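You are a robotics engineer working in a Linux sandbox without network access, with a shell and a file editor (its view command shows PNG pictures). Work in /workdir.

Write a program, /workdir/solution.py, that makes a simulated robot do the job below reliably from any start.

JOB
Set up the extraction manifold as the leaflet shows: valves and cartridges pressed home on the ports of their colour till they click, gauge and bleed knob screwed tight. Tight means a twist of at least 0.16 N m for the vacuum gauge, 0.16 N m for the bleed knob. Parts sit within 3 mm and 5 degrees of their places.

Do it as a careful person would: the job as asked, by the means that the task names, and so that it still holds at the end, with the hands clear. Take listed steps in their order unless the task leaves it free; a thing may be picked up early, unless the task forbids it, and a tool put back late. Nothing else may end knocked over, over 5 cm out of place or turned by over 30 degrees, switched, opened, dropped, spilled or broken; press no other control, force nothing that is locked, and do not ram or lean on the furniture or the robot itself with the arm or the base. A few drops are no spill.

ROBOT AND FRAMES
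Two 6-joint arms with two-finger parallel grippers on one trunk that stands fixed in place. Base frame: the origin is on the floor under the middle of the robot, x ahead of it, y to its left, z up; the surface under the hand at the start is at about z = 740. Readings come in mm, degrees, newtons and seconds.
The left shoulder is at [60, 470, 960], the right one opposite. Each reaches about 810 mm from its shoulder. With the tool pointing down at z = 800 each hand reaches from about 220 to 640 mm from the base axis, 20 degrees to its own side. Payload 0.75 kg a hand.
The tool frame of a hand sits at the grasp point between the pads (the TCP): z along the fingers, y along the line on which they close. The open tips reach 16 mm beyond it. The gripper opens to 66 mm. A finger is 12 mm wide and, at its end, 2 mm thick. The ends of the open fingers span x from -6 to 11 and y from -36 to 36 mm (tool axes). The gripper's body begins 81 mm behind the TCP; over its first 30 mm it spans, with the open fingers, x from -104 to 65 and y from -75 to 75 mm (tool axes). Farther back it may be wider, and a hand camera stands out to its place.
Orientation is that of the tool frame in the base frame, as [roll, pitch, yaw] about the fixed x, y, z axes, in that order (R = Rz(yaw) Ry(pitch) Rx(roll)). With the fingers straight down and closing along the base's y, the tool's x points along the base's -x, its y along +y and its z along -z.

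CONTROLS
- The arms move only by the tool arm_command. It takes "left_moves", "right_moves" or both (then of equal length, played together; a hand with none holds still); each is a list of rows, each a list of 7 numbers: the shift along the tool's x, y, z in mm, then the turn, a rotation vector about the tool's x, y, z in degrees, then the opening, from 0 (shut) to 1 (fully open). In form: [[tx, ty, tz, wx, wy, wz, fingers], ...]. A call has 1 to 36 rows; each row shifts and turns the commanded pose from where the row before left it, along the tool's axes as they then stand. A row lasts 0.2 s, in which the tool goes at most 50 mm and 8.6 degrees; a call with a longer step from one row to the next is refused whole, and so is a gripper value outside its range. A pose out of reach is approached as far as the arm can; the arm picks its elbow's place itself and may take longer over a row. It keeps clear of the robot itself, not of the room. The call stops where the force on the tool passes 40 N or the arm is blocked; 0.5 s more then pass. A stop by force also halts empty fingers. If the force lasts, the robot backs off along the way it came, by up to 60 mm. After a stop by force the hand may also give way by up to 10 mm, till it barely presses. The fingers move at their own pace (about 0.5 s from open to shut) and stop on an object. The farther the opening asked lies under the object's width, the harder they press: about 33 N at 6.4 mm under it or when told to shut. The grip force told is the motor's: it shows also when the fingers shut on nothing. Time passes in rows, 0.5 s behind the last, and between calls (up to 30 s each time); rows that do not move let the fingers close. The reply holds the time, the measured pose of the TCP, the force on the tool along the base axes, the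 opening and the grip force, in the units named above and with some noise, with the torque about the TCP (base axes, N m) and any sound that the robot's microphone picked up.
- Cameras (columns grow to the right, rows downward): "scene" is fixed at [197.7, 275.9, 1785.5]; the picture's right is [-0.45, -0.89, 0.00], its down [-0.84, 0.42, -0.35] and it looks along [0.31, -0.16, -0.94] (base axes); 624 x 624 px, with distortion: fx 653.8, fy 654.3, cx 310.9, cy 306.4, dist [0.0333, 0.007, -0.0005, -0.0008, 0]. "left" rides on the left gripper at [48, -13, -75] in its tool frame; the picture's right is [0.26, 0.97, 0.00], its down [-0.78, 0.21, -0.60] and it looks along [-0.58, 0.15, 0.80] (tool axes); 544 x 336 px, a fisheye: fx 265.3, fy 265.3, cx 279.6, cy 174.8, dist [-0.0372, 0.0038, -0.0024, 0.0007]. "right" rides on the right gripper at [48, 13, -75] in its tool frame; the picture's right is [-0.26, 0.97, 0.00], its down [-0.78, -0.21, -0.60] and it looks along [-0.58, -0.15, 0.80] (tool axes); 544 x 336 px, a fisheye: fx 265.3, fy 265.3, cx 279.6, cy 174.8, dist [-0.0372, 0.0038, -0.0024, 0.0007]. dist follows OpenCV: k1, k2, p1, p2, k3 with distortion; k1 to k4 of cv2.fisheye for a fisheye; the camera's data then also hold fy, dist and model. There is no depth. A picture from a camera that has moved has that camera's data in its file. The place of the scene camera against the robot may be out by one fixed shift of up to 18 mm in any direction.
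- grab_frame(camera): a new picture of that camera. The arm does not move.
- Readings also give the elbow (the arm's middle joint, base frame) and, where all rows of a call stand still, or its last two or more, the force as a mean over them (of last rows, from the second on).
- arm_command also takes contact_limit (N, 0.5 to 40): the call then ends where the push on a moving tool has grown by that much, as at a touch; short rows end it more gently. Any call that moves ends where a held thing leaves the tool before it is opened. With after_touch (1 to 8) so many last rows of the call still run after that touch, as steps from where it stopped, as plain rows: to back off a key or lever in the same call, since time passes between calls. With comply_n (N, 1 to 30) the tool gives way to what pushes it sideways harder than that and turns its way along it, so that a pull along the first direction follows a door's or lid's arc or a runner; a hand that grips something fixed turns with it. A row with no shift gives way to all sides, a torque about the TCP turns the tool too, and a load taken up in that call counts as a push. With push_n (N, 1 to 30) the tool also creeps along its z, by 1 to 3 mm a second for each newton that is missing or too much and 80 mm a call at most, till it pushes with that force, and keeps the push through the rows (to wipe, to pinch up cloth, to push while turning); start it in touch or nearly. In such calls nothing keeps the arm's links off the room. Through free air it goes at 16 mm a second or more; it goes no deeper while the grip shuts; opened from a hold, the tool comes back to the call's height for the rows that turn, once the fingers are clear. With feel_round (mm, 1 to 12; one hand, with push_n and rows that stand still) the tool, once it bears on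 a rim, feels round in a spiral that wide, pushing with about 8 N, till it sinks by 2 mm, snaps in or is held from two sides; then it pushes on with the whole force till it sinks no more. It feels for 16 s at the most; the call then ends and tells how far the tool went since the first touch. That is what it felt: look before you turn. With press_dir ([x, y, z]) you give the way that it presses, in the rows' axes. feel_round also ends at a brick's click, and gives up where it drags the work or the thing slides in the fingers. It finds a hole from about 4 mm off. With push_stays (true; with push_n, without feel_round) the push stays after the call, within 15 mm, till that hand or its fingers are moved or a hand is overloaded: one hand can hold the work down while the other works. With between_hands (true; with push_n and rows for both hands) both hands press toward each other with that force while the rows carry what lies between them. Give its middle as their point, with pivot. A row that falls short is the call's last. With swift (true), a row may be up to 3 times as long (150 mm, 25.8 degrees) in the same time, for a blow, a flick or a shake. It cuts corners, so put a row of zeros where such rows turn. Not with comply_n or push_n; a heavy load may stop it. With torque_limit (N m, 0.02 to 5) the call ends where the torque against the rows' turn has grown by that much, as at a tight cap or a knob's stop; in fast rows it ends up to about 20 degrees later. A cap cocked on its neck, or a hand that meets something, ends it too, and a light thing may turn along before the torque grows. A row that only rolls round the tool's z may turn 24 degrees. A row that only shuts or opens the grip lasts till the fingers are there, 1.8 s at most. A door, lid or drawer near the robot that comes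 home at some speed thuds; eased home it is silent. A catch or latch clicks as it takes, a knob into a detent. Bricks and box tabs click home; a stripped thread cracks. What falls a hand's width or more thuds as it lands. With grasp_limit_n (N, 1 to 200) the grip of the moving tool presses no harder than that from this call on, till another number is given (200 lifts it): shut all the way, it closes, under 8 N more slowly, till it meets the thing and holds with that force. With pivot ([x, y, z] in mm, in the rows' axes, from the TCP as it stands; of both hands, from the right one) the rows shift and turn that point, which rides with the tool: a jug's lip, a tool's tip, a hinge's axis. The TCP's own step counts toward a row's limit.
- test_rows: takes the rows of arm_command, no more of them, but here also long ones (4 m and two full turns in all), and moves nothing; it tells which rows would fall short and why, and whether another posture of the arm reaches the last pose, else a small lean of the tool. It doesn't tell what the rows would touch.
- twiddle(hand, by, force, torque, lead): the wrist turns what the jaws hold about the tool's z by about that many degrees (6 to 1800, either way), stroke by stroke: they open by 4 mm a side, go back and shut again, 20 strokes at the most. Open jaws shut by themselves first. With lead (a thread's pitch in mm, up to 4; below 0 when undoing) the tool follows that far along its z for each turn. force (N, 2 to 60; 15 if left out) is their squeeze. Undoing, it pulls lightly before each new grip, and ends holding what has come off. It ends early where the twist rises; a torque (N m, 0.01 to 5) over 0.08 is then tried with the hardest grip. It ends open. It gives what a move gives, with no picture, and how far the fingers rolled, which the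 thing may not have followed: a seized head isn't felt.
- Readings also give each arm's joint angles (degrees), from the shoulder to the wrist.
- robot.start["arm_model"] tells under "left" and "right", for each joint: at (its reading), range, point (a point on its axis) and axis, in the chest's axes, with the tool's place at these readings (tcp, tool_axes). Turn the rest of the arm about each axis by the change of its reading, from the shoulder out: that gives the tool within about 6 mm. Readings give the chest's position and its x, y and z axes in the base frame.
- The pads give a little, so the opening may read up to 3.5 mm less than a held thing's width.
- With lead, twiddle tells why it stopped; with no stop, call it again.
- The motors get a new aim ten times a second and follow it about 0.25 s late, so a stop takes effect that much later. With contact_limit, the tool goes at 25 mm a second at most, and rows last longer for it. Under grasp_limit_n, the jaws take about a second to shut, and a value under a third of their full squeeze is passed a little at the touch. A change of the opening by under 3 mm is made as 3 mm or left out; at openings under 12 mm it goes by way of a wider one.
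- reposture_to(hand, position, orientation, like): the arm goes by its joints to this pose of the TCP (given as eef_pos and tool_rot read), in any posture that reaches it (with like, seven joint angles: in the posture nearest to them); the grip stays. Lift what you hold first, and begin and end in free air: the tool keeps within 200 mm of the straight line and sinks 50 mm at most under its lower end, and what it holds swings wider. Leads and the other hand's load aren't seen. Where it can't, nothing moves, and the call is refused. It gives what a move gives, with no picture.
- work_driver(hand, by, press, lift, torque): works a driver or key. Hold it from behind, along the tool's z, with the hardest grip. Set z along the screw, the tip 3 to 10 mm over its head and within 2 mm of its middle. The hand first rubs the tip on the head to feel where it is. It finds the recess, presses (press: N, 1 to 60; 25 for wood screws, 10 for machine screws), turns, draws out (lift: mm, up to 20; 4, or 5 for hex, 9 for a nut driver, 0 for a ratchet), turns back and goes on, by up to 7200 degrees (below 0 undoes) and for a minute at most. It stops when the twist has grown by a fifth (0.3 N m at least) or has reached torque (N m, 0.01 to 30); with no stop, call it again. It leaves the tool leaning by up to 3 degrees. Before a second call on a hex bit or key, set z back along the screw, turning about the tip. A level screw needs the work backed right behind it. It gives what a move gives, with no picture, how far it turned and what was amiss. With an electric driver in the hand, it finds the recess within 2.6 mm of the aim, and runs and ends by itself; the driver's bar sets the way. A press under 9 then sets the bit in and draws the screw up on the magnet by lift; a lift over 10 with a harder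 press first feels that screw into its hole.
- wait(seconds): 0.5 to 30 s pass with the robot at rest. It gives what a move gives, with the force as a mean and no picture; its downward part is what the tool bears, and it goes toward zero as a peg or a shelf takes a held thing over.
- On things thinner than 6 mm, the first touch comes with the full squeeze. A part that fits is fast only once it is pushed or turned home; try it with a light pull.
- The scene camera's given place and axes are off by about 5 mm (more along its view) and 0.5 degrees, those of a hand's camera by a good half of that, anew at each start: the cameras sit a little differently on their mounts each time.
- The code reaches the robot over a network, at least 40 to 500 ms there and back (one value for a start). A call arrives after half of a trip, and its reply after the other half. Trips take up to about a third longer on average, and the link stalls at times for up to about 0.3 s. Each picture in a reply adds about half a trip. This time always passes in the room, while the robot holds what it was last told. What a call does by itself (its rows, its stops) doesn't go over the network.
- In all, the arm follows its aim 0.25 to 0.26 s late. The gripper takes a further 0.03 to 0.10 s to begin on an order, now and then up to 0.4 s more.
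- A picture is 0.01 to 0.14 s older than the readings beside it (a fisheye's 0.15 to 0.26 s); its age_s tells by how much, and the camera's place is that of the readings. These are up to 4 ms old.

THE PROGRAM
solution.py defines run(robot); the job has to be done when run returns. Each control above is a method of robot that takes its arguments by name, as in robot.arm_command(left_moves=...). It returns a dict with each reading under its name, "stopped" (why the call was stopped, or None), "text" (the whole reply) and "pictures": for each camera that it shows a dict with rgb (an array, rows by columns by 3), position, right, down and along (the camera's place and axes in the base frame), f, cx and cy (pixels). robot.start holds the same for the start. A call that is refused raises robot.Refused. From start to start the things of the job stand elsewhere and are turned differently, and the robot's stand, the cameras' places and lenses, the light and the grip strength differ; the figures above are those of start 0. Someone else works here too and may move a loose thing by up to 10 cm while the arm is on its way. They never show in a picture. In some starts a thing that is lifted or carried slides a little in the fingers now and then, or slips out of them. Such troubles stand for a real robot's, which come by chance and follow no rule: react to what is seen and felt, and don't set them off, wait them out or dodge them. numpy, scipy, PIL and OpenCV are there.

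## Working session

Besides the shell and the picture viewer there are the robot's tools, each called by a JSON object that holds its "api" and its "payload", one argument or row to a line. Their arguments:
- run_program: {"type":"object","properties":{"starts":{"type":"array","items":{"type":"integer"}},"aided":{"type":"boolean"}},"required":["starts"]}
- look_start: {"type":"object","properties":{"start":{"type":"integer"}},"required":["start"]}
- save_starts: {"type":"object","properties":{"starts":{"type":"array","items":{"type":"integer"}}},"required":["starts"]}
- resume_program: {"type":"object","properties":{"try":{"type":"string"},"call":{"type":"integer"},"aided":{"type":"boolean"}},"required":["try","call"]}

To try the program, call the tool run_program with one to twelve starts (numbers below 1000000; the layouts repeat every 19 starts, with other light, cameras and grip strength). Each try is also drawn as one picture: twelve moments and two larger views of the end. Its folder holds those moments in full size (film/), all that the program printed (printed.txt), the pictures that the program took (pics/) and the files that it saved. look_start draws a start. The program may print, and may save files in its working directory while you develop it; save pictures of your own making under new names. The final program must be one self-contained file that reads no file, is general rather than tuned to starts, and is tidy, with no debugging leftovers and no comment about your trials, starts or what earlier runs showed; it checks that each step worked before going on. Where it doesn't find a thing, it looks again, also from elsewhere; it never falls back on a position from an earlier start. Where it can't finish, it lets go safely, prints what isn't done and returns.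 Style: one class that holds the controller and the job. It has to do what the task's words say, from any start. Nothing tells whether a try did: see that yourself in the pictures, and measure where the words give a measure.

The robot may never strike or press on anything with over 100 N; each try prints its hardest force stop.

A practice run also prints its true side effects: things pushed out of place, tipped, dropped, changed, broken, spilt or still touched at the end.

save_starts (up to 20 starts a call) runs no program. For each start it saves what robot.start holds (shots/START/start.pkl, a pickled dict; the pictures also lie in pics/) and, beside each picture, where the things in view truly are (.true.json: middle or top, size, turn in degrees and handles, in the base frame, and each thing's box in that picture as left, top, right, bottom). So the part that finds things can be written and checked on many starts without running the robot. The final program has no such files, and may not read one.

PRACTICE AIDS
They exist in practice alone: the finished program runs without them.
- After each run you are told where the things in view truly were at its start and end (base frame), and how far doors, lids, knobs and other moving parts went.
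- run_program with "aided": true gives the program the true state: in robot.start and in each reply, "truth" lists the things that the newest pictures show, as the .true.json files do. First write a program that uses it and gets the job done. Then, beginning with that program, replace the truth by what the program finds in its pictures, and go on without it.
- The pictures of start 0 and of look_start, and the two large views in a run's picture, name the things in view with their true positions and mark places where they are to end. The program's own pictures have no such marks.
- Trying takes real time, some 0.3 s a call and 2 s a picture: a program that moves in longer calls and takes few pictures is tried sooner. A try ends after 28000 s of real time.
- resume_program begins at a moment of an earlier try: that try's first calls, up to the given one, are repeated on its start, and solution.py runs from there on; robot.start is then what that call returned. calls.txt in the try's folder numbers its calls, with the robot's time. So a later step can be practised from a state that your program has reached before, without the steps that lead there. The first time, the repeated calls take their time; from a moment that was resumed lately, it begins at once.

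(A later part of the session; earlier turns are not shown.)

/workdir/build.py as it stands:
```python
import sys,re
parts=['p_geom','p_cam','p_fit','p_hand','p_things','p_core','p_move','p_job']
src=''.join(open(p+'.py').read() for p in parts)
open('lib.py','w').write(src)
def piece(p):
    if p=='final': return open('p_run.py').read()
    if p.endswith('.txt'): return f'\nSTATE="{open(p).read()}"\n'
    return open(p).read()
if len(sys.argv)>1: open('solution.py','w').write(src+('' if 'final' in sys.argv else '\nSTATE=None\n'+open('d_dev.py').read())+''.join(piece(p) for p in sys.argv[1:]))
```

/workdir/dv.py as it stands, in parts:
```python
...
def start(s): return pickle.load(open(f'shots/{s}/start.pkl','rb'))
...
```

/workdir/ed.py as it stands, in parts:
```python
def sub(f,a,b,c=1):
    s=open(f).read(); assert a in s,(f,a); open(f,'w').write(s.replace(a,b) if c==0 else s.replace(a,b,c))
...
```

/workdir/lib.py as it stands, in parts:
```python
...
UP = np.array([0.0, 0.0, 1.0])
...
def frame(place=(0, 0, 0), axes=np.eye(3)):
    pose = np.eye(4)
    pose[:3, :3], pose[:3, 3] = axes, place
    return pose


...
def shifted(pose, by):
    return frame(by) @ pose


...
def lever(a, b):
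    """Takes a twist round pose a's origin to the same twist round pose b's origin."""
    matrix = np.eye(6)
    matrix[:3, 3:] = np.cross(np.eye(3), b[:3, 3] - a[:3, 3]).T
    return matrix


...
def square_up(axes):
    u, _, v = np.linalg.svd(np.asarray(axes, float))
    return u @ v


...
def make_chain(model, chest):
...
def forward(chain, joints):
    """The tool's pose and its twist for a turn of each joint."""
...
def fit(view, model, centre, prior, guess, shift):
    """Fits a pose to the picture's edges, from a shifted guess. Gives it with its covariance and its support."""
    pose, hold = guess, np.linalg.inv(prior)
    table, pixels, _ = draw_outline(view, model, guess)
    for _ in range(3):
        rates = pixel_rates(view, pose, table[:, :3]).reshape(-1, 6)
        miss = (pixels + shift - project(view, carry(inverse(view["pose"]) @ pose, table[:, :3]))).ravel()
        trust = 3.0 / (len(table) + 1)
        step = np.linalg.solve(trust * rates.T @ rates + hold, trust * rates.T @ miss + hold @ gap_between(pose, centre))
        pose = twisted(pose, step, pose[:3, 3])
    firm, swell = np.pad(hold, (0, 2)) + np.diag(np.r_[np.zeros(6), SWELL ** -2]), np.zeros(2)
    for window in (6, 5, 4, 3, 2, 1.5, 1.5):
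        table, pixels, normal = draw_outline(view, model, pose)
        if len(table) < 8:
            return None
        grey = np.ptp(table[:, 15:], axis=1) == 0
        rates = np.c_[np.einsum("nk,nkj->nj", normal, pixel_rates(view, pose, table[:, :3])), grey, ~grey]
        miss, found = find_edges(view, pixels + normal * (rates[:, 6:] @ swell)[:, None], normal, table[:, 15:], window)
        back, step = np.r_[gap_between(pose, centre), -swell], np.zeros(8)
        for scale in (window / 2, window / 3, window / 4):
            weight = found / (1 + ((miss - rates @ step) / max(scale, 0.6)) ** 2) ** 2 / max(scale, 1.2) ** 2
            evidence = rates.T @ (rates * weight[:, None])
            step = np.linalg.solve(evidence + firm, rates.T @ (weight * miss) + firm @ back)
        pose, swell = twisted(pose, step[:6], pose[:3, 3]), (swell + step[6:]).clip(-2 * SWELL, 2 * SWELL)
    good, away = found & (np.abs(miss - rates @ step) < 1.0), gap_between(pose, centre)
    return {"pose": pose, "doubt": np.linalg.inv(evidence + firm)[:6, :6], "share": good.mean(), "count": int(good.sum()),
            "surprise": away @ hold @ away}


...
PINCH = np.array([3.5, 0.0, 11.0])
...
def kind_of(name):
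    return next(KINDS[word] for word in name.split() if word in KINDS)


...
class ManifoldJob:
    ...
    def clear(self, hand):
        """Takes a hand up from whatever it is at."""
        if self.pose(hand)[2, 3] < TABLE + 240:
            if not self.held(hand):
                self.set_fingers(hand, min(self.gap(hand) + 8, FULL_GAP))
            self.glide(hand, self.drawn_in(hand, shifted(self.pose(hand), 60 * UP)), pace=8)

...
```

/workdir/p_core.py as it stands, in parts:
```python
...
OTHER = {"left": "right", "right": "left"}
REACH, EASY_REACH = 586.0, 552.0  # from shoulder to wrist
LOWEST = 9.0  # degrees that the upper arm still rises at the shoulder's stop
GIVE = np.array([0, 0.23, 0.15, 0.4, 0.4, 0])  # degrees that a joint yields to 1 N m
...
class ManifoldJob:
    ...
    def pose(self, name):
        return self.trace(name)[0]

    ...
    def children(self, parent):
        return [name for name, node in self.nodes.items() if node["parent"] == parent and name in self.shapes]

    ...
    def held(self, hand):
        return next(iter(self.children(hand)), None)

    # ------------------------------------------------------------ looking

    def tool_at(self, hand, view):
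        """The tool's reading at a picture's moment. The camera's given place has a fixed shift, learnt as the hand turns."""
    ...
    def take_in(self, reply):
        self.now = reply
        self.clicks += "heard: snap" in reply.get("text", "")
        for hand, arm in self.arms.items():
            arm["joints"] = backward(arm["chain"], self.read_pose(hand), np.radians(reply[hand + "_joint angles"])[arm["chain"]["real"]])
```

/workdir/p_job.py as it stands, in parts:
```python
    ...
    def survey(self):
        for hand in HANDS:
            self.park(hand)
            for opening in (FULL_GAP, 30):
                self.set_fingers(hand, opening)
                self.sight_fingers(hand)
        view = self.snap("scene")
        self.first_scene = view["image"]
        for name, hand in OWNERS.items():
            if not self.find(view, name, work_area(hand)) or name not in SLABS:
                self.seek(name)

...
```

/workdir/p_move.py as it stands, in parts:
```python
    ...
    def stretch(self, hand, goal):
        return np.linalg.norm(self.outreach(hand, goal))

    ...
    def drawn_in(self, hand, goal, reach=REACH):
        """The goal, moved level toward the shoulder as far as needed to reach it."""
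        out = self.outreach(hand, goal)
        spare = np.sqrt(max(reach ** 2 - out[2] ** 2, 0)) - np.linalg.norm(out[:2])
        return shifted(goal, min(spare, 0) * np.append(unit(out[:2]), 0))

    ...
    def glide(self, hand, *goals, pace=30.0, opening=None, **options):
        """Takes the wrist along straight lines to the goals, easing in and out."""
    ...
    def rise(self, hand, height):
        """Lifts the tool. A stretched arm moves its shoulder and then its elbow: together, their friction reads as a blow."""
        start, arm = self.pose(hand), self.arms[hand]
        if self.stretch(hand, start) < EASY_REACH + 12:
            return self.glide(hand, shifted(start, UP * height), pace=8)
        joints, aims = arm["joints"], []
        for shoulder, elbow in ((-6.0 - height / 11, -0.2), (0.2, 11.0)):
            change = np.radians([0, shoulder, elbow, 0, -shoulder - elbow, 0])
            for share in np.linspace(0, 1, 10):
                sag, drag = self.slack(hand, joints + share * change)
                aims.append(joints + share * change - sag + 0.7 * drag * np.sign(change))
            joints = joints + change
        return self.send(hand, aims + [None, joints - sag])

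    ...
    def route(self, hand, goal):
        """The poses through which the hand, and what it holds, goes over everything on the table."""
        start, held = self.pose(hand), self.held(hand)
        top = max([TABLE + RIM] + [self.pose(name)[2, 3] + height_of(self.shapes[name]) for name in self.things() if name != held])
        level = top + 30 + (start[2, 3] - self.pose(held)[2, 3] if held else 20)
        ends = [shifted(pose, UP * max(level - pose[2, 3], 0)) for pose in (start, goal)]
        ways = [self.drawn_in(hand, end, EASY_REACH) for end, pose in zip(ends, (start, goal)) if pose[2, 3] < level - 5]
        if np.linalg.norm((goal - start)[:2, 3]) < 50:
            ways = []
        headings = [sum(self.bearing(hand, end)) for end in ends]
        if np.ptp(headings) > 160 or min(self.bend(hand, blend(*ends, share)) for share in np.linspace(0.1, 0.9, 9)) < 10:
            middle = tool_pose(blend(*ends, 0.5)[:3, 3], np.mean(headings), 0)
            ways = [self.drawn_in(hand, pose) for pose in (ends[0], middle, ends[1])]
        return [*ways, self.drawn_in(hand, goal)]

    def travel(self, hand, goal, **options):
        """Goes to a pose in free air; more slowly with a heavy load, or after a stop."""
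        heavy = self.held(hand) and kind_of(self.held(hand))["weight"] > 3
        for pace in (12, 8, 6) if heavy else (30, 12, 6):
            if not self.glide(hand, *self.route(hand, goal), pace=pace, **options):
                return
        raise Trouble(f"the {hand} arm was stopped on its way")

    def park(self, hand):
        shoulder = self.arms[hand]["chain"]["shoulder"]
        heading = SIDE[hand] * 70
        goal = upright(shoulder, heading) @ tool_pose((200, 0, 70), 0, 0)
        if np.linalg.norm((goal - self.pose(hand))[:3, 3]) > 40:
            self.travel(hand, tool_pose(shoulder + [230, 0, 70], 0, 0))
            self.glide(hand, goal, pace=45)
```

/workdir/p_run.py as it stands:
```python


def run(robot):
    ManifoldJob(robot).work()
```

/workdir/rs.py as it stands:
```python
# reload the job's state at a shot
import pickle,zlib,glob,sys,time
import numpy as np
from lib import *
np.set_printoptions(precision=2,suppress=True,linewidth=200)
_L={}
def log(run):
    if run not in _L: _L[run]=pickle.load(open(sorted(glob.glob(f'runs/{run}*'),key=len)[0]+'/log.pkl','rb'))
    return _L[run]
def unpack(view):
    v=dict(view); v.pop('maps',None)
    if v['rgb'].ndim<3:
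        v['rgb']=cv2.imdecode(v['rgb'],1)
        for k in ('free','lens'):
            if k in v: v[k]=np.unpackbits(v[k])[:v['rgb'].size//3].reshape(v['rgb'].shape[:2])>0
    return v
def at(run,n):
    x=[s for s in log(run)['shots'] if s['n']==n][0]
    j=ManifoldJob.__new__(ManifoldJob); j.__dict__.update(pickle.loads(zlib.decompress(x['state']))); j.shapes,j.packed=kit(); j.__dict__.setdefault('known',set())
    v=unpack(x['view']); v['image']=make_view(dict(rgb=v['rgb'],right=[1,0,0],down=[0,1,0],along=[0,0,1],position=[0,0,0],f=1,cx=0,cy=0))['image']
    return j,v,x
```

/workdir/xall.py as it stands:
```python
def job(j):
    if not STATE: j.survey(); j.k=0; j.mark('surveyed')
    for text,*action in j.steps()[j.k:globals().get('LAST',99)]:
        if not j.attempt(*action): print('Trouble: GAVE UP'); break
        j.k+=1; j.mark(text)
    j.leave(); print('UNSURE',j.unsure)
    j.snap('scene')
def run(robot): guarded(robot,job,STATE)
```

```bash
cd /workdir; cat > t101.py <<'E'
# shoulder load at the lid's lift against how far it rose
from rs import *
import rs,pickle
from lib import *
S=pickle.load(open('shots/0/start.pkl','rb')); chest=frame(S["chest position"], square_up(np.transpose(S["chest axes"]))); chain=make_chain(S['arm_model']['left'],chest)
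rows=[]
for d in sorted(glob.glob('runs/04[0-6]_*')):
    run=d.split('/')[1]
    try: C=[c for c in log(run)['calls'] if c[1]=='arm_command']
    except Exception: continue
    rs._L.clear()
    for a,b in zip(C,C[1:]):
        if a[2].get('grasp_limit_n')==200 and 'left_moves' in a[2] and len(a[2]['left_moves'])==1 and 12.5<a[3]['left_finger_gap']<14.2 and 'left_moves' in b[2]:
            q=np.radians(a[3]['left_joint angles'])[chain['real']]; pose,rates=forward(chain,q)
            wrist, body, tip = (-(lever(pose, pose @ frame(point)) @ rates)[2] for point in (chain["wrist"], (0, 0, -100), PINCH))
            load = 0.00981 * (0.7 * wrist + 0.9 * body); load[1] += 0.00981 * (wrist[1] - wrist[2])
            rows.append((round(load[1]+0.0043*tip[1],2),round(wrist[1]),round(tip[1]),run,round(b[3]['left_eef_pos'][2]-a[3]['left_eef_pos'][2]),len(b[2]['left_moves']),bool(b[3]['stopped'])))
for r in sorted(rows): print(*r)
E
python3 t101.py
```

```text
14.48 541 652 044_start196 16 8 False
14.58 546 651 044_start202 16 8 False
14.63 547 660 044_start194 13 8 False
14.63 552 649 042_start102 16 8 False
14.64 545 660 044_start191 16 8 False
14.68 546 664 043_start111 13 8 False
14.72 547 668 044_start203 18 8 False
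14.76 555 658 044_start199 16 8 False
14.77 549 668 044_start200 14 8 False
14.81 550 671 043_start114 13 8 False
14.87 550 674 046_start224 15 8 False
14.88 551 677 043_start117 18 8 False
14.89 555 672 042_start16 14 8 False
14.89 555 672 043_start111 13 8 False
14.98 549 686 042_start17 15 8 False
14.98 549 687 043_start112 17 8 False
14.98 552 684 042_start104 2 8 False
14.98 552 684 044_start199 2 8 False
14.99 551 683 044_start205 16 8 False
15.05 556 686 043_start114 14 8 False
15.13 559 686 043_start110 16 8 False
15.13 559 689 043_start112 13 8 False
15.19 560 695 046_start214 13 8 False
15.19 582 661 043_start115 1 22 True
15.3 560 704 042_start14 2 8 False
15.35 562 708 046_start220 1 8 False
15.36 549 725 046_start208 16 8 False
15.4 565 708 042_start103 2 22 True
15.46 566 714 043_start117 2 22 True
15.46 567 713 044_start193 2 22 True
15.47 578 690 046_start230 4 22 True
15.48 587 684 043_start110 3 22 True
15.49 579 691 046_start211 5 22 True
15.5 573 707 042_start100 2 22 True
15.77 584 719 042_start106 3 22 True
15.86 577 738 043_start113 2 22 True
```

```bash
cd /workdir; cat ed.py; cat > e1.py <<'E'
from ed import *
sub('p_core.py','''REACH, EASY_REACH = 586.0, 552.0  # from shoulder to wrist
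''','''REACH, EASY_REACH, STRONG_REACH = 586.0, 552.0, 535.0  # from shoulder to wrist
''')
sub('p_move.py','''        start, arm = self.pose(hand), self.arms[hand]
        if self.stretch(hand, start) < EASY_REACH + 12:''','''        for _ in range(3):
            if self.is_laden(hand) and self.stretch(hand, self.pose(hand)) > STRONG_REACH + 8:
                self.glide(hand, self.drawn_in(hand, shifted(self.pose(hand), 2 * UP), STRONG_REACH), pace=5)
        start, arm = self.pose(hand), self.arms[hand]
        if self.stretch(hand, start) < EASY_REACH + 12:''')
sub('p_move.py','''        """Lifts the tool. A stretched arm moves its shoulder and then its elbow: together, their friction reads as a blow."""
''','''        """Lifts the tool. A heavy load is first slid in to where the shoulder is strong enough for it.

        A stretched arm moves its shoulder and then its elbow: together, their friction reads as a blow."""
''')
sub('p_move.py','''        heavy = self.held(hand) and kind_of(self.held(hand))["weight"] > 3
        for pace in (12, 8, 6) if heavy else (30, 12, 6):''','''        for pace in (12, 8, 6) if self.is_laden(hand) else (30, 12, 6):''')
sub('p_move.py','''        ways = [self.drawn_in(hand, end, EASY_REACH) for end''','''        reach = STRONG_REACH if self.is_laden(hand) else EASY_REACH
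        ways = [self.drawn_in(hand, end, reach) for end''')
sub('p_core.py','''        return next(iter(self.children(hand)), None)
''','''        return next(iter(self.children(hand)), None)

    def is_laden(self, hand):
        return bool(self.held(hand)) and kind_of(self.held(hand))["weight"] > 3
''')
sub('p_job.py','''            self.park(hand)

    def work(self):''','''            self.park(hand)
        for _ in range(3):  # a part that leans after its click takes a while to right itself
            self.take_in(self.robot.wait(seconds=30))

    def work(self):''')
import re
for f in('p_core.py','p_job.py'):
    s=open(f).read()
    s=re.sub(r'(?m)^(\s*(?:if found: print\("FIND"|print\(name, |print\("push").*)$',r'\1  # DEV',s); open(f,'w').write(s)
sub('build.py','''if len(sys.argv)>1:''','''if 'final' in sys.argv: src=re.sub(r'(?m)^.*# DEV\\n','',src)
if len(sys.argv)>1:''')
E
python3 e1.py; grep -n "# DEV" p_*.py | cut -c1-90; cat x23.py; python3 build.py xall.py; python3 -c "import solution"
```

```text
def sub(f,a,b,c=1):
    s=open(f).read(); assert a in s,(f,a); open(f,'w').write(s.replace(a,b) if c==0 else s.replace(a,b,c))
def cut(f,a,b,new):
    s=open(f).read(); i=s.index(a); k=s.index(b,i) if b else len(s); open(f,'w').write(s[:i]+new+s[k:])
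p_core.py:232:        if found: print("FIND", name, round(found["share"], 2), found["count
p_job.py:414:            print(name, round(left, 1), np.round(running[-4:], 2).tolist(), s
p_job.py:428:        print(name, "firm", np.round(twists - np.median(running[:10]), 2).tol
p_job.py:461:                print("push", push, self.now[hand + "_contact_force"], self.p
def job(j):
    find=j.find
    j.find=lambda view,*a: view['fisheye'] and find(view,*a)
    j.attempt(j.survey); j.mark('surveyed'); del j.find
    for n in OWNERS: print('SURVEY',n,n in j.nodes and (j.pose(n)[:3,3],yaw_of(j.pose(n)),j.true(n)))
    plan=j.plan
    def forced(*a):
        h=plan(*a); h.update(near=12.0,at=36); return h
    j.plan=forced
    text,*action=[s for s in j.steps() if s[0].startswith('lid')][0]
    print('RESULT',j.attempt(*action),j.true('lid')); del j.plan
    j.leave()
def run(robot): guarded(robot,job,STATE)
```

```bash
cd /workdir; python3 - <<'E'
from ed import *
sub('p_job.py','self.take_in(self.robot.wait(seconds=30))','self.robot.wait(seconds=30)')
E
python3 build.py xall.py; python3 -c "import solution"
```

```text
(no output)
```

{"api": "run_program", "payload": {
  "starts": [228,229,249,231,232,233,234,236,239,242,243,246],
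  "aided": true
}}

```text
start 228: the program ran to its end; ended at 2133 s after 892 calls; force stops 0; side effects: none; picture: runs/047_start228/film.png
truly, at the start (base frame, mm): vial rack middle [391.0, 324.0, 781.0], turned -103.0 degrees; amber vial middle [555.0, 358.0, 782.0], turned -115.0 degrees; amber vial middle [536.0, 316.0, 782.0], turned -115.0 degrees; amber vial middle [517.0, 275.0, 782.0], turned -115.0 degrees; amber vial middle [497.0, 233.0, 782.0], turned -115.0 degrees; manifold lid middle [739.0, 364.0, 760.0], turned -97.0 degrees; flow valve middle [463.0, -269.0, 764.0], turned -110.0 degrees; flow valve middle [495.0, -183.0, 764.0], turned -110.0 degrees; flow valve middle [447.0, -312.0, 764.0], turned -110.0 degrees; flow valve middle [479.0, -226.0, 764.0], turned -110.0 degrees; extraction cartridge middle [526.0, -243.0, 786.0], turned -110.0 degrees; extraction cartridge middle [494.0, -329.0, 787.0], turned -110.0 degrees; extraction cartridge middle [542.0, -200.0, 786.0], turned -110.0 degrees; extraction cartridge middle [510.0, -286.0, 787.0], turned -110.0 degrees; vacuum gauge middle [613.0, -227.0, 757.0], turned -79.0 degrees; bleed knob middle [661.0, -311.0, 750.0], turned -106.0 degrees
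truly, at the end (base frame, mm): vial rack middle [535.0, 69.0, 792.0], turned -91.0 degrees; manifold lid middle [533.0, 69.0, 858.0], turned -91.0 degrees; flow valve middle [535.0, 144.0, 862.0], turned -35.0 degrees; flow valve middle [534.0, 104.0, 862.0], turned -69.0 degrees; flow valve middle [533.0, 34.0, 862.0], turned -121.0 degrees; flow valve middle [532.0, -6.0, 862.0], turned -63.0 degrees; extraction cartridge middle [535.0, 144.0, 907.0], turned -56.0 degrees; extraction cartridge middle [534.0, 104.0, 907.0], turned -60.0 degrees; extraction cartridge middle [533.0, 34.0, 907.0], turned -71.0 degrees; extraction cartridge middle [532.0, -6.0, 906.0], turned -116.0 degrees; vacuum gauge middle [563.0, -75.0, 807.0], turned -102.0 degrees; bleed knob middle [497.0, -74.0, 800.0], turned -97.0 degrees

start 229: the program ran to its end; ended at 933 s after 339 calls; force stops 0; side effects: none; picture: runs/047_start229/film.png
truly, at the start (base frame, mm): vial rack middle [465.0, 325.0, 781.0], turned -85.0 degrees; amber vial middle [579.0, 420.0, 782.0], turned -78.0 degrees; amber vial middle [589.0, 375.0, 782.0], turned -78.0 degrees; amber vial middle [599.0, 330.0, 782.0], turned -78.0 degrees; amber vial middle [608.0, 285.0, 782.0], turned -78.0 degrees; manifold lid middle [705.0, 329.0, 760.0], turned -88.0 degrees; flow valve middle [428.0, -243.0, 764.0], turned -103.0 degrees; flow valve middle [449.0, -153.0, 764.0], turned -103.0 degrees; flow valve middle [418.0, -287.0, 764.0], turned -103.0 degrees; flow valve middle [438.0, -198.0, 764.0], turned -103.0 degrees; extraction cartridge middle [487.0, -209.0, 786.0], turned -103.0 degrees; extraction cartridge middle [466.0, -299.0, 786.0], turned -103.0 degrees;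 extraction cartridge middle [497.0, -164.0, 786.0], turned -103.0 degrees; extraction cartridge middle [477.0, -254.0, 786.0], turned -103.0 degrees; vacuum gauge middle [642.0, -139.0, 757.0], turned -61.0 degrees; bleed knob middle [658.0, -334.0, 750.0], turned -119.0 degrees
truly, at the end (base frame, mm): vial rack middle [533.0, 69.0, 792.0], turned -90.0 degrees; amber vial middle [533.0, -7.0, 792.0], turned 177.0 degrees; amber vial middle [532.0, 34.0, 792.0], turned -152.0 degrees; amber vial middle [533.0, 103.0, 792.0], turned -97.0 degrees; amber vial middle [534.0, 144.0, 792.0], turned -143.0 degrees; manifold lid middle [705.0, 329.0, 760.0], turned -88.0 degrees; flow valve middle [428.0, -243.0, 764.0], turned -103.0 degrees; flow valve middle [449.0, -153.0, 764.0], turned -103.0 degrees; flow valve middle [418.0, -287.0, 764.0], turned -103.0 degrees; flow valve middle [438.0, -198.0, 764.0], turned -103.0 degrees; extraction cartridge middle [487.0, -209.0, 786.0], turned -103.0 degrees; extraction cartridge middle [466.0, -299.0, 786.0], turned -103.0 degrees; extraction cartridge middle [497.0, -164.0, 786.0], turned -103.0 degrees; extraction cartridge middle [477.0, -254.0, 786.0], turned -103.0 degrees; vacuum gauge middle [596.0, -119.0, 766.0], turned -175.0 degrees; bleed knob middle [498.0, -73.0, 800.0], turned -84.0 degrees

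start 249: the program ran to its end; ended at 2372 s after 967 calls; force stops 1, the hardest at 40 N; side effects: none; picture: runs/047_start249/film.png
truly, at the start (base frame, mm): vial rack middle [387.0, 349.0, 781.0], turned -70.0 degrees; amber vial middle [500.0, 450.0, 782.0], turned -73.0 degrees; amber vial middle [513.0, 406.0, 782.0], turned -73.0 degrees; amber vial middle [527.0, 362.0, 782.0], turned -73.0 degrees; amber vial middle [540.0, 318.0, 782.0], turned -73.0 degrees; manifold lid middle [757.0, 340.0, 760.0], turned -67.0 degrees; flow valve middle [413.0, -241.0, 764.0], turned -75.0 degrees; flow valve middle [390.0, -153.0, 764.0], turned -75.0 degrees; flow valve middle [425.0, -286.0, 764.0], turned -75.0 degrees; flow valve middle [402.0, -197.0, 764.0], turned -75.0 degrees; extraction cartridge middle [450.0, -184.0, 786.0], turned -75.0 degrees; extraction cartridge middle [473.0, -273.0, 786.0], turned -75.0 degrees; extraction cartridge middle [438.0, -140.0, 786.0], turned -75.0 degrees; extraction cartridge middle [462.0, -229.0, 786.0], turned -75.0 degrees; vacuum gauge middle [575.0, -218.0, 757.0], turned -96.0 degrees; bleed knob middle [655.0, -328.0, 750.0], turned -54.0 degrees
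truly, at the end (base frame, mm): vial rack middle [535.0, 70.0, 792.0], turned -91.0 degrees; manifold lid middle [535.0, 69.0, 858.0], turned -90.0 degrees; flow valve middle [536.0, 144.0, 862.0], turned -45.0 degrees; flow valve middle [535.0, 104.0, 862.0], turned -76.0 degrees; flow valve middle [535.0, 34.0, 862.0], turned -36.0 degrees; flow valve middle [535.0, -6.0, 863.0], turned -100.0 degrees; extraction cartridge middle [536.0, 144.0, 907.0], turned -61.0 degrees; extraction cartridge middle [535.0, 104.0, 907.0], turned -94.0 degrees; extraction cartridge middle [535.0, 34.0, 907.0], turned -46.0 degrees; extraction cartridge middle [535.0, -5.0, 907.0], turned -91.0 degrees; vacuum gauge middle [565.0, -74.0, 807.0], turned -108.0 degrees; bleed knob middle [499.0, -74.0, 800.0], turned -49.0 degrees

start 231: the program ran to its end; ended at 1988 s after 957 calls; force stops 0; side effects: none; picture: runs/047_start231/film.png
truly, at the start (base frame, mm): vial rack middle [410.0, 281.0, 781.0], turned -86.0 degrees; amber vial middle [528.0, 375.0, 782.0], turned -83.0 degrees; amber vial middle [534.0, 330.0, 782.0], turned -83.0 degrees; amber vial middle [539.0, 284.0, 782.0], turned -83.0 degrees; amber vial middle [545.0, 238.0, 782.0], turned -83.0 degrees; manifold lid middle [766.0, 358.0, 760.0], turned -106.0 degrees; flow valve middle [434.0, -304.0, 765.0], turned -64.0 degrees; flow valve middle [394.0, -221.0, 764.0], turned -64.0 degrees; flow valve middle [453.0, -345.0, 765.0], turned -64.0 degrees; flow valve middle [414.0, -262.0, 764.0], turned -64.0 degrees; extraction cartridge middle [459.0, -241.0, 786.0], turned -64.0 degrees; extraction cartridge middle [499.0, -324.0, 787.0], turned -64.0 degrees; extraction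 cartridge middle [439.0, -199.0, 786.0], turned -64.0 degrees; extraction cartridge middle [479.0, -282.0, 786.0], turned -64.0 degrees; vacuum gauge middle [604.0, -184.0, 757.0], turned -118.0 degrees; bleed knob middle [586.0, -291.0, 750.0], turned -71.0 degrees
truly, at the end (base frame, mm): vial rack middle [535.0, 71.0, 792.0], turned -90.0 degrees; manifold lid middle [534.0, 69.0, 858.0], turned -90.0 degrees; flow valve middle [534.0, 144.0, 863.0], turned 3.0 degrees; flow valve middle [534.0, 104.0, 862.0], turned -4.0 degrees; flow valve middle [533.0, 34.0, 862.0], turned -63.0 degrees; flow valve middle [533.0, -6.0, 862.0], turned -17.0 degrees; extraction cartridge middle [534.0, 144.0, 908.0], turned 71.0 degrees; extraction cartridge middle [534.0, 104.0, 907.0], turned -76.0 degrees; extraction cartridge middle [533.0, 34.0, 906.0], turned -31.0 degrees; extraction cartridge middle [533.0, -6.0, 907.0], turned -11.0 degrees; vacuum gauge middle [566.0, -74.0, 807.0], turned -103.0 degrees; bleed knob middle [500.0, -74.0, 800.0], turned -95.0 degrees

start 232: the program ran to its end; ended at 2037 s after 921 calls; force stops 0; side effects: none; picture: runs/047_start232/film.png
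truly, at the start (base frame, mm): vial rack middle [415.0, 297.0, 781.0], turned -126.0 degrees; amber vial middle [572.0, 456.0, 782.0], turned -90.0 degrees; amber vial middle [572.0, 410.0, 782.0], turned -90.0 degrees; amber vial middle [571.0, 364.0, 782.0], turned -90.0 degrees; amber vial middle [571.0, 318.0, 782.0], turned -90.0 degrees; manifold lid middle [708.0, 345.0, 760.0], turned -95.0 degrees; flow valve middle [448.0, -264.0, 764.0], turned -115.0 degrees; flow valve middle [487.0, -181.0, 764.0], turned -115.0 degrees; flow valve middle [429.0, -306.0, 764.0], turned -115.0 degrees; flow valve middle [467.0, -223.0, 764.0], turned -115.0 degrees; extraction cartridge middle [513.0, -244.0, 786.0], turned -115.0 degrees; extraction cartridge middle [474.0, -327.0, 787.0], turned -115.0 degrees; extraction cartridge middle [532.0, -202.0, 786.0], turned -115.0 degrees; extraction cartridge middle [493.0, -285.0, 787.0], turned -115.0 degrees; vacuum gauge middle [664.0, -215.0, 757.0], turned -114.0 degrees; bleed knob middle [626.0, -304.0, 750.0], turned -65.0 degrees
truly, at the end (base frame, mm): vial rack middle [535.0, 71.0, 792.0], turned -90.0 degrees; manifold lid middle [535.0, 69.0, 858.0], turned -90.0 degrees; flow valve middle [535.0, 144.0, 862.0], turned -62.0 degrees; flow valve middle [535.0, 104.0, 863.0], turned -40.0 degrees; flow valve middle [535.0, 34.0, 862.0], turned -65.0 degrees; flow valve middle [535.0, -6.0, 863.0], turned -70.0 degrees; extraction cartridge middle [535.0, 144.0, 907.0], turned -31.0 degrees; extraction cartridge middle [535.0, 104.0, 907.0], turned -66.0 degrees; extraction cartridge middle [535.0, 34.0, 906.0], turned -75.0 degrees; extraction cartridge middle [535.0, -5.0, 907.0], turned -122.0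 degrees; vacuum gauge middle [567.0, -74.0, 807.0], turned -95.0 degrees; bleed knob middle [501.0, -74.0, 800.0], turned -35.0 degrees

start 233: the program ran to its end; ended at 875 s after 357 calls; force stops 0; side effects: none; picture: runs/047_start233/film.png
truly, at the start (base frame, mm): vial rack middle [376.0, 242.0, 781.0], turned -112.0 degrees; amber vial middle [520.0, 405.0, 782.0], turned -58.0 degrees; amber vial middle [545.0, 366.0, 782.0], turned -58.0 degrees; amber vial middle [570.0, 327.0, 782.0], turned -58.0 degrees; amber vial middle [594.0, 288.0, 782.0], turned -58.0 degrees; manifold lid middle [756.0, 358.0, 760.0], turned -109.0 degrees; flow valve middle [393.0, -266.0, 764.0], turned -76.0 degrees; flow valve middle [370.0, -176.0, 764.0], turned -76.0 degrees; flow valve middle [404.0, -310.0, 764.0], turned -76.0 degrees; flow valve middle [381.0, -221.0, 764.0], turned -76.0 degrees; extraction cartridge middle [430.0, -209.0, 786.0], turned -76.0 degrees; extraction cartridge middle [452.0, -298.0, 786.0], turned -76.0 degrees; extraction cartridge middle [419.0, -164.0, 786.0], turned -76.0 degrees; extraction cartridge middle [441.0, -254.0, 786.0], turned -76.0 degrees; vacuum gauge middle [531.0, -184.0, 757.0], turned -109.0 degrees; bleed knob middle [583.0, -301.0, 750.0], turned -120.0 degrees
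truly, at the end (base frame, mm): vial rack middle [537.0, 68.0, 792.0], turned -90.0 degrees; amber vial middle [538.0, -7.0, 792.0], turned -108.0 degrees; amber vial middle [537.0, 33.0, 792.0], turned -107.0 degrees; amber vial middle [536.0, 104.0, 792.0], turned -78.0 degrees; amber vial middle [537.0, 143.0, 792.0], turned -123.0 degrees; manifold lid middle [756.0, 358.0, 760.0], turned -109.0 degrees; flow valve middle [393.0, -266.0, 764.0], turned -76.0 degrees; flow valve middle [370.0, -176.0, 764.0], turned -76.0 degrees; flow valve middle [404.0, -310.0, 764.0], turned -76.0 degrees; flow valve middle [381.0, -221.0, 764.0], turned -76.0 degrees; extraction cartridge middle [430.0, -209.0, 786.0], turned -76.0 degrees; extraction cartridge middle [452.0, -298.0, 786.0], turned -76.0 degrees; extraction cartridge middle [419.0, -164.0, 786.0], turned -76.0 degrees; extraction cartridge middle [441.0, -254.0, 786.0], turned -76.0 degrees; vacuum gauge middle [531.0, -184.0, 757.0], turned -109.0 degrees; bleed knob middle [626.0, -298.0, 749.0], turned 168.0 degrees

start 234: the program ran to its end; ended at 2223 s after 896 calls; force stops 0; side effects: none; picture: runs/047_start234/film.png
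truly, at the start (base frame, mm): vial rack middle [453.0, 358.0, 781.0], turned -55.0 degrees; amber vial middle [592.0, 389.0, 782.0], turned -89.0 degrees; amber vial middle [592.0, 343.0, 782.0], turned -89.0 degrees; amber vial middle [593.0, 297.0, 782.0], turned -89.0 degrees; amber vial middle [593.0, 251.0, 782.0], turned -89.0 degrees; manifold lid middle [706.0, 375.0, 760.0], turned -102.0 degrees; flow valve middle [499.0, -269.0, 764.0], turned -94.0 degrees; flow valve middle [507.0, -178.0, 764.0], turned -94.0 degrees; flow valve middle [496.0, -315.0, 764.0], turned -94.0 degrees; flow valve middle [503.0, -223.0, 764.0], turned -94.0 degrees; extraction cartridge middle [553.0, -227.0, 786.0], turned -94.0 degrees; extraction cartridge middle [546.0, -319.0, 786.0], turned -94.0 degrees; extraction cartridge middle [557.0, -181.0, 786.0], turned -94.0 degrees; extraction cartridge middle [549.0, -273.0, 786.0], turned -94.0 degrees; vacuum gauge middle [629.0, -179.0, 757.0], turned -66.0 degrees; bleed knob middle [642.0, -269.0, 750.0], turned -66.0 degrees
truly, at the end (base frame, mm): vial rack middle [535.0, 69.0, 792.0], turned -90.0 degrees; manifold lid middle [536.0, 70.0, 858.0], turned -90.0 degrees; flow valve middle [536.0, 145.0, 862.0], turned -18.0 degrees; flow valve middle [536.0, 105.0, 862.0], turned -83.0 degrees; flow valve middle [536.0, 34.0, 863.0], turned -44.0 degrees; flow valve middle [536.0, -5.0, 862.0], turned -49.0 degrees; extraction cartridge middle [536.0, 145.0, 907.0], turned -55.0 degrees; extraction cartridge middle [536.0, 105.0, 907.0], turned -75.0 degrees; extraction cartridge middle [536.0, 34.0, 907.0], turned -55.0 degrees; extraction cartridge middle [536.0, -5.0, 907.0], turned -44.0 degrees; vacuum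 gauge middle [567.0, -74.0, 807.0], turned -112.0 degrees; bleed knob middle [501.0, -74.0, 800.0], turned -57.0 degrees

start 236: the program ran to its end; ended at 2034 s after 878 calls; force stops 0; side effects: none; picture: runs/047_start236/film.png
truly, at the start (base frame, mm): vial rack middle [491.0, 376.0, 781.0], turned -76.0 degrees; amber vial middle [605.0, 410.0, 782.0], turned -94.0 degrees; amber vial middle [602.0, 365.0, 782.0], turned -94.0 degrees; amber vial middle [599.0, 319.0, 782.0], turned -94.0 degrees; amber vial middle [597.0, 273.0, 782.0], turned -94.0 degrees; manifold lid middle [755.0, 334.0, 760.0], turned -94.0 degrees; flow valve middle [441.0, -301.0, 765.0], turned -66.0 degrees; flow valve middle [403.0, -217.0, 764.0], turned -66.0 degrees; flow valve middle [460.0, -342.0, 765.0], turned -66.0 degrees; flow valve middle [422.0, -259.0, 764.0], turned -66.0 degrees; extraction cartridge middle [467.0, -238.0, 786.0], turned -66.0 degrees; extraction cartridge middle [505.0, -322.0, 787.0], turned -66.0 degrees; extraction cartridge middle [448.0, -196.0, 786.0], turned -66.0 degrees; extraction cartridge middle [486.0, -280.0, 786.0], turned -66.0 degrees; vacuum gauge middle [598.0, -237.0, 757.0], turned -98.0 degrees; bleed knob middle [582.0, -331.0, 750.0], turned -69.0 degrees
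truly, at the end (base frame, mm): vial rack middle [537.0, 68.0, 792.0], turned -89.0 degrees; manifold lid middle [535.0, 70.0, 858.0], turned -90.0 degrees; flow valve middle [535.0, 145.0, 862.0], turned 31.0 degrees; flow valve middle [535.0, 105.0, 863.0], turned -3.0 degrees; flow valve middle [535.0, 35.0, 862.0], turned -65.0 degrees; flow valve middle [536.0, -5.0, 863.0], turned -19.0 degrees; extraction cartridge middle [535.0, 145.0, 907.0], turned -31.0 degrees; extraction cartridge middle [535.0, 105.0, 907.0], turned -50.0 degrees; extraction cartridge middle [535.0, 35.0, 907.0], turned -31.0 degrees; extraction cartridge middle [536.0, -5.0, 907.0], turned -15.0 degrees; vacuum gauge middle [569.0, -74.0, 807.0], turned -98.0 degrees; bleed knob middle [503.0, -75.0, 800.0], turned -54.0 degrees

start 239: the program ran to its end; ended at 2146 s after 930 calls; force stops 0; side effects: none; picture: runs/047_start239/film.png
truly, at the start (base frame, mm): vial rack middle [367.0, 318.0, 781.0], turned -61.0 degrees; amber vial middle [599.0, 404.0, 782.0], turned -125.0 degrees; amber vial middle [573.0, 367.0, 782.0], turned -125.0 degrees; amber vial middle [547.0, 329.0, 782.0], turned -125.0 degrees; amber vial middle [520.0, 291.0, 782.0], turned -125.0 degrees; manifold lid middle [765.0, 328.0, 760.0], turned -91.0 degrees; flow valve middle [476.0, -311.0, 765.0], turned -87.0 degrees; flow valve middle [471.0, -219.0, 764.0], turned -87.0 degrees; flow valve middle [478.0, -357.0, 765.0], turned -87.0 degrees; flow valve middle [473.0, -265.0, 764.0], turned -87.0 degrees; extraction cartridge middle [523.0, -262.0, 786.0], turned -87.0 degrees; extraction cartridge middle [528.0, -354.0, 787.0], turned -87.0 degrees; extraction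 cartridge middle [521.0, -216.0, 786.0], turned -87.0 degrees; extraction cartridge middle [526.0, -308.0, 787.0], turned -87.0 degrees; vacuum gauge middle [631.0, -67.0, 757.0], turned -84.0 degrees; bleed knob middle [676.0, -256.0, 750.0], turned -124.0 degrees
truly, at the end (base frame, mm): vial rack middle [537.0, 68.0, 792.0], turned -90.0 degrees; manifold lid middle [536.0, 69.0, 858.0], turned -90.0 degrees; flow valve middle [536.0, 144.0, 862.0], turned -8.0 degrees; flow valve middle [536.0, 104.0, 863.0], turned -77.0 degrees; flow valve middle [537.0, 34.0, 862.0], turned -92.0 degrees; flow valve middle [537.0, -6.0, 862.0], turned -35.0 degrees; extraction cartridge middle [536.0, 144.0, 907.0], turned -52.0 degrees; extraction cartridge middle [536.0, 104.0, 907.0], turned -63.0 degrees; extraction cartridge middle [537.0, 34.0, 907.0], turned -43.0 degrees; extraction cartridge middle [537.0, -6.0, 906.0], turned -32.0 degrees; vacuum gauge middle [568.0, -74.0, 807.0], turned -88.0 degrees; bleed knob middle [502.0, -74.0, 800.0], turned -128.0 degrees

start 242: the program ran to its end; ended at 2203 s after 1023 calls; force stops 0; side effects: none; picture: runs/047_start242/film.png
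truly, at the start (base frame, mm): vial rack middle [458.0, 348.0, 781.0], turned -96.0 degrees; amber vial middle [555.0, 406.0, 782.0], turned -80.0 degrees; amber vial middle [563.0, 360.0, 782.0], turned -80.0 degrees; amber vial middle [570.0, 315.0, 782.0], turned -80.0 degrees; amber vial middle [578.0, 269.0, 782.0], turned -80.0 degrees; manifold lid middle [755.0, 362.0, 760.0], turned -115.0 degrees; flow valve middle [424.0, -254.0, 764.0], turned -128.0 degrees; flow valve middle [480.0, -181.0, 764.0], turned -128.0 degrees; flow valve middle [396.0, -291.0, 764.0], turned -128.0 degrees; flow valve middle [452.0, -218.0, 764.0], turned -128.0 degrees; extraction cartridge middle [492.0, -248.0, 786.0], turned -128.0 degrees; extraction cartridge middle [436.0, -321.0, 787.0], turned -128.0 degrees; extraction cartridge middle [520.0, -212.0, 786.0], turned -128.0 degrees; extraction cartridge middle [464.0, -285.0, 787.0], turned -128.0 degrees; vacuum gauge middle [673.0, -213.0, 757.0], turned -101.0 degrees; bleed knob middle [677.0, -277.0, 750.0], turned -113.0 degrees
truly, at the end (base frame, mm): vial rack middle [537.0, 71.0, 792.0], turned -90.0 degrees; manifold lid middle [535.0, 69.0, 858.0], turned -90.0 degrees; flow valve middle [535.0, 144.0, 862.0], turned -32.0 degrees; flow valve middle [535.0, 104.0, 863.0], turned -35.0 degrees; flow valve middle [535.0, 34.0, 862.0], turned -137.0 degrees; flow valve middle [535.0, -6.0, 862.0], turned -89.0 degrees; extraction cartridge middle [535.0, 144.0, 907.0], turned -61.0 degrees; extraction cartridge middle [535.0, 104.0, 907.0], turned -137.0 degrees; extraction cartridge middle [535.0, 34.0, 906.0], turned -87.0 degrees; extraction cartridge middle [535.0, -6.0, 907.0], turned -78.0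 degrees; vacuum gauge middle [568.0, -74.0, 807.0], turned -86.0 degrees; bleed knob middle [502.0, -75.0, 800.0], turned -101.0 degrees

start 243: the program ran to its end; ended at 2014 s after 951 calls; force stops 0; side effects: none; picture: runs/047_start243/film.png
truly, at the start (base frame, mm): vial rack middle [408.0, 285.0, 781.0], turned -93.0 degrees; amber vial middle [607.0, 411.0, 782.0], turned -92.0 degrees; amber vial middle [606.0, 365.0, 782.0], turned -92.0 degrees; amber vial middle [605.0, 319.0, 782.0], turned -92.0 degrees; amber vial middle [603.0, 273.0, 782.0], turned -92.0 degrees; manifold lid middle [742.0, 355.0, 760.0], turned -69.0 degrees; flow valve middle [354.0, -171.0, 764.0], turned -109.0 degrees; flow valve middle [384.0, -84.0, 764.0], turned -109.0 degrees; flow valve middle [340.0, -215.0, 764.0], turned -109.0 degrees; flow valve middle [369.0, -128.0, 764.0], turned -109.0 degrees; extraction cartridge middle [416.0, -144.0, 786.0], turned -109.0 degrees; extraction cartridge middle [387.0, -231.0, 786.0], turned -109.0 degrees; extraction cartridge middle [431.0, -100.0, 786.0], turned -109.0 degrees; extraction cartridge middle [402.0, -187.0, 786.0], turned -109.0 degrees; vacuum gauge middle [581.0, -171.0, 757.0], turned -121.0 degrees; bleed knob middle [507.0, -266.0, 750.0], turned -74.0 degrees
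truly, at the end (base frame, mm): vial rack middle [537.0, 69.0, 792.0], turned -90.0 degrees; manifold lid middle [536.0, 70.0, 858.0], turned -89.0 degrees; flow valve middle [536.0, 145.0, 863.0], turned -33.0 degrees; flow valve middle [536.0, 105.0, 863.0], turned -38.0 degrees; flow valve middle [537.0, 35.0, 863.0], turned -134.0 degrees; flow valve middle [537.0, -5.0, 862.0], turned -77.0 degrees; extraction cartridge middle [536.0, 145.0, 907.0], turned -24.0 degrees; extraction cartridge middle [536.0, 105.0, 907.0], turned -137.0 degrees; extraction cartridge middle [536.0, 35.0, 907.0], turned -84.0 degrees; extraction cartridge middle [537.0, -5.0, 907.0], turned -77.0 degrees; vacuum gauge middle [569.0, -74.0, 807.0], turned -115.0 degrees; bleed knob middle [503.0, -75.0, 800.0], turned -54.0 degrees

start 246: the program ran to its end; ended at 2245 s after 923 calls; force stops 0; side effects: none; picture: runs/047_start246/film.png
truly, at the start (base frame, mm): vial rack middle [371.0, 279.0, 781.0], turned -102.0 degrees; amber vial middle [561.0, 411.0, 782.0], turned -124.0 degrees; amber vial middle [535.0, 373.0, 782.0], turned -124.0 degrees; amber vial middle [510.0, 335.0, 782.0], turned -124.0 degrees; amber vial middle [484.0, 297.0, 782.0], turned -124.0 degrees; manifold lid middle [786.0, 339.0, 760.0], turned -90.0 degrees; flow valve middle [420.0, -269.0, 764.0], turned -78.0 degrees; flow valve middle [401.0, -179.0, 764.0], turned -78.0 degrees; flow valve middle [430.0, -314.0, 764.0], turned -78.0 degrees; flow valve middle [411.0, -224.0, 764.0], turned -78.0 degrees; extraction cartridge middle [460.0, -213.0, 786.0], turned -78.0 degrees; extraction cartridge middle [479.0, -303.0, 786.0], turned -78.0 degrees;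 extraction cartridge middle [450.0, -168.0, 786.0], turned -78.0 degrees; extraction cartridge middle [469.0, -258.0, 786.0], turned -78.0 degrees; vacuum gauge middle [554.0, -267.0, 757.0], turned -75.0 degrees; bleed knob middle [627.0, -283.0, 750.0], turned -93.0 degrees
truly, at the end (base frame, mm): vial rack middle [536.0, 70.0, 792.0], turned -90.0 degrees; amber vial middle [536.0, -6.0, 792.0], turned -175.0 degrees; manifold lid middle [536.0, 69.0, 858.0], turned -90.0 degrees; flow valve middle [536.0, 144.0, 863.0], turned -5.0 degrees; flow valve middle [536.0, 104.0, 863.0], turned -76.0 degrees; flow valve middle [536.0, 34.0, 862.0], turned -88.0 degrees; flow valve middle [536.0, -6.0, 862.0], turned -39.0 degrees; extraction cartridge middle [536.0, 144.0, 907.0], turned -59.0 degrees; extraction cartridge middle [536.0, 104.0, 907.0], turned -58.0 degrees; extraction cartridge middle [536.0, 34.0, 907.0], turned -44.0 degrees; extraction cartridge middle [536.0, -6.0, 907.0], turned -33.0 degrees; vacuum gauge middle [568.0, -74.0, 807.0], turned -116.0 degrees; bleed knob middle [502.0, -74.0, 800.0], turned -88.0 degrees
```

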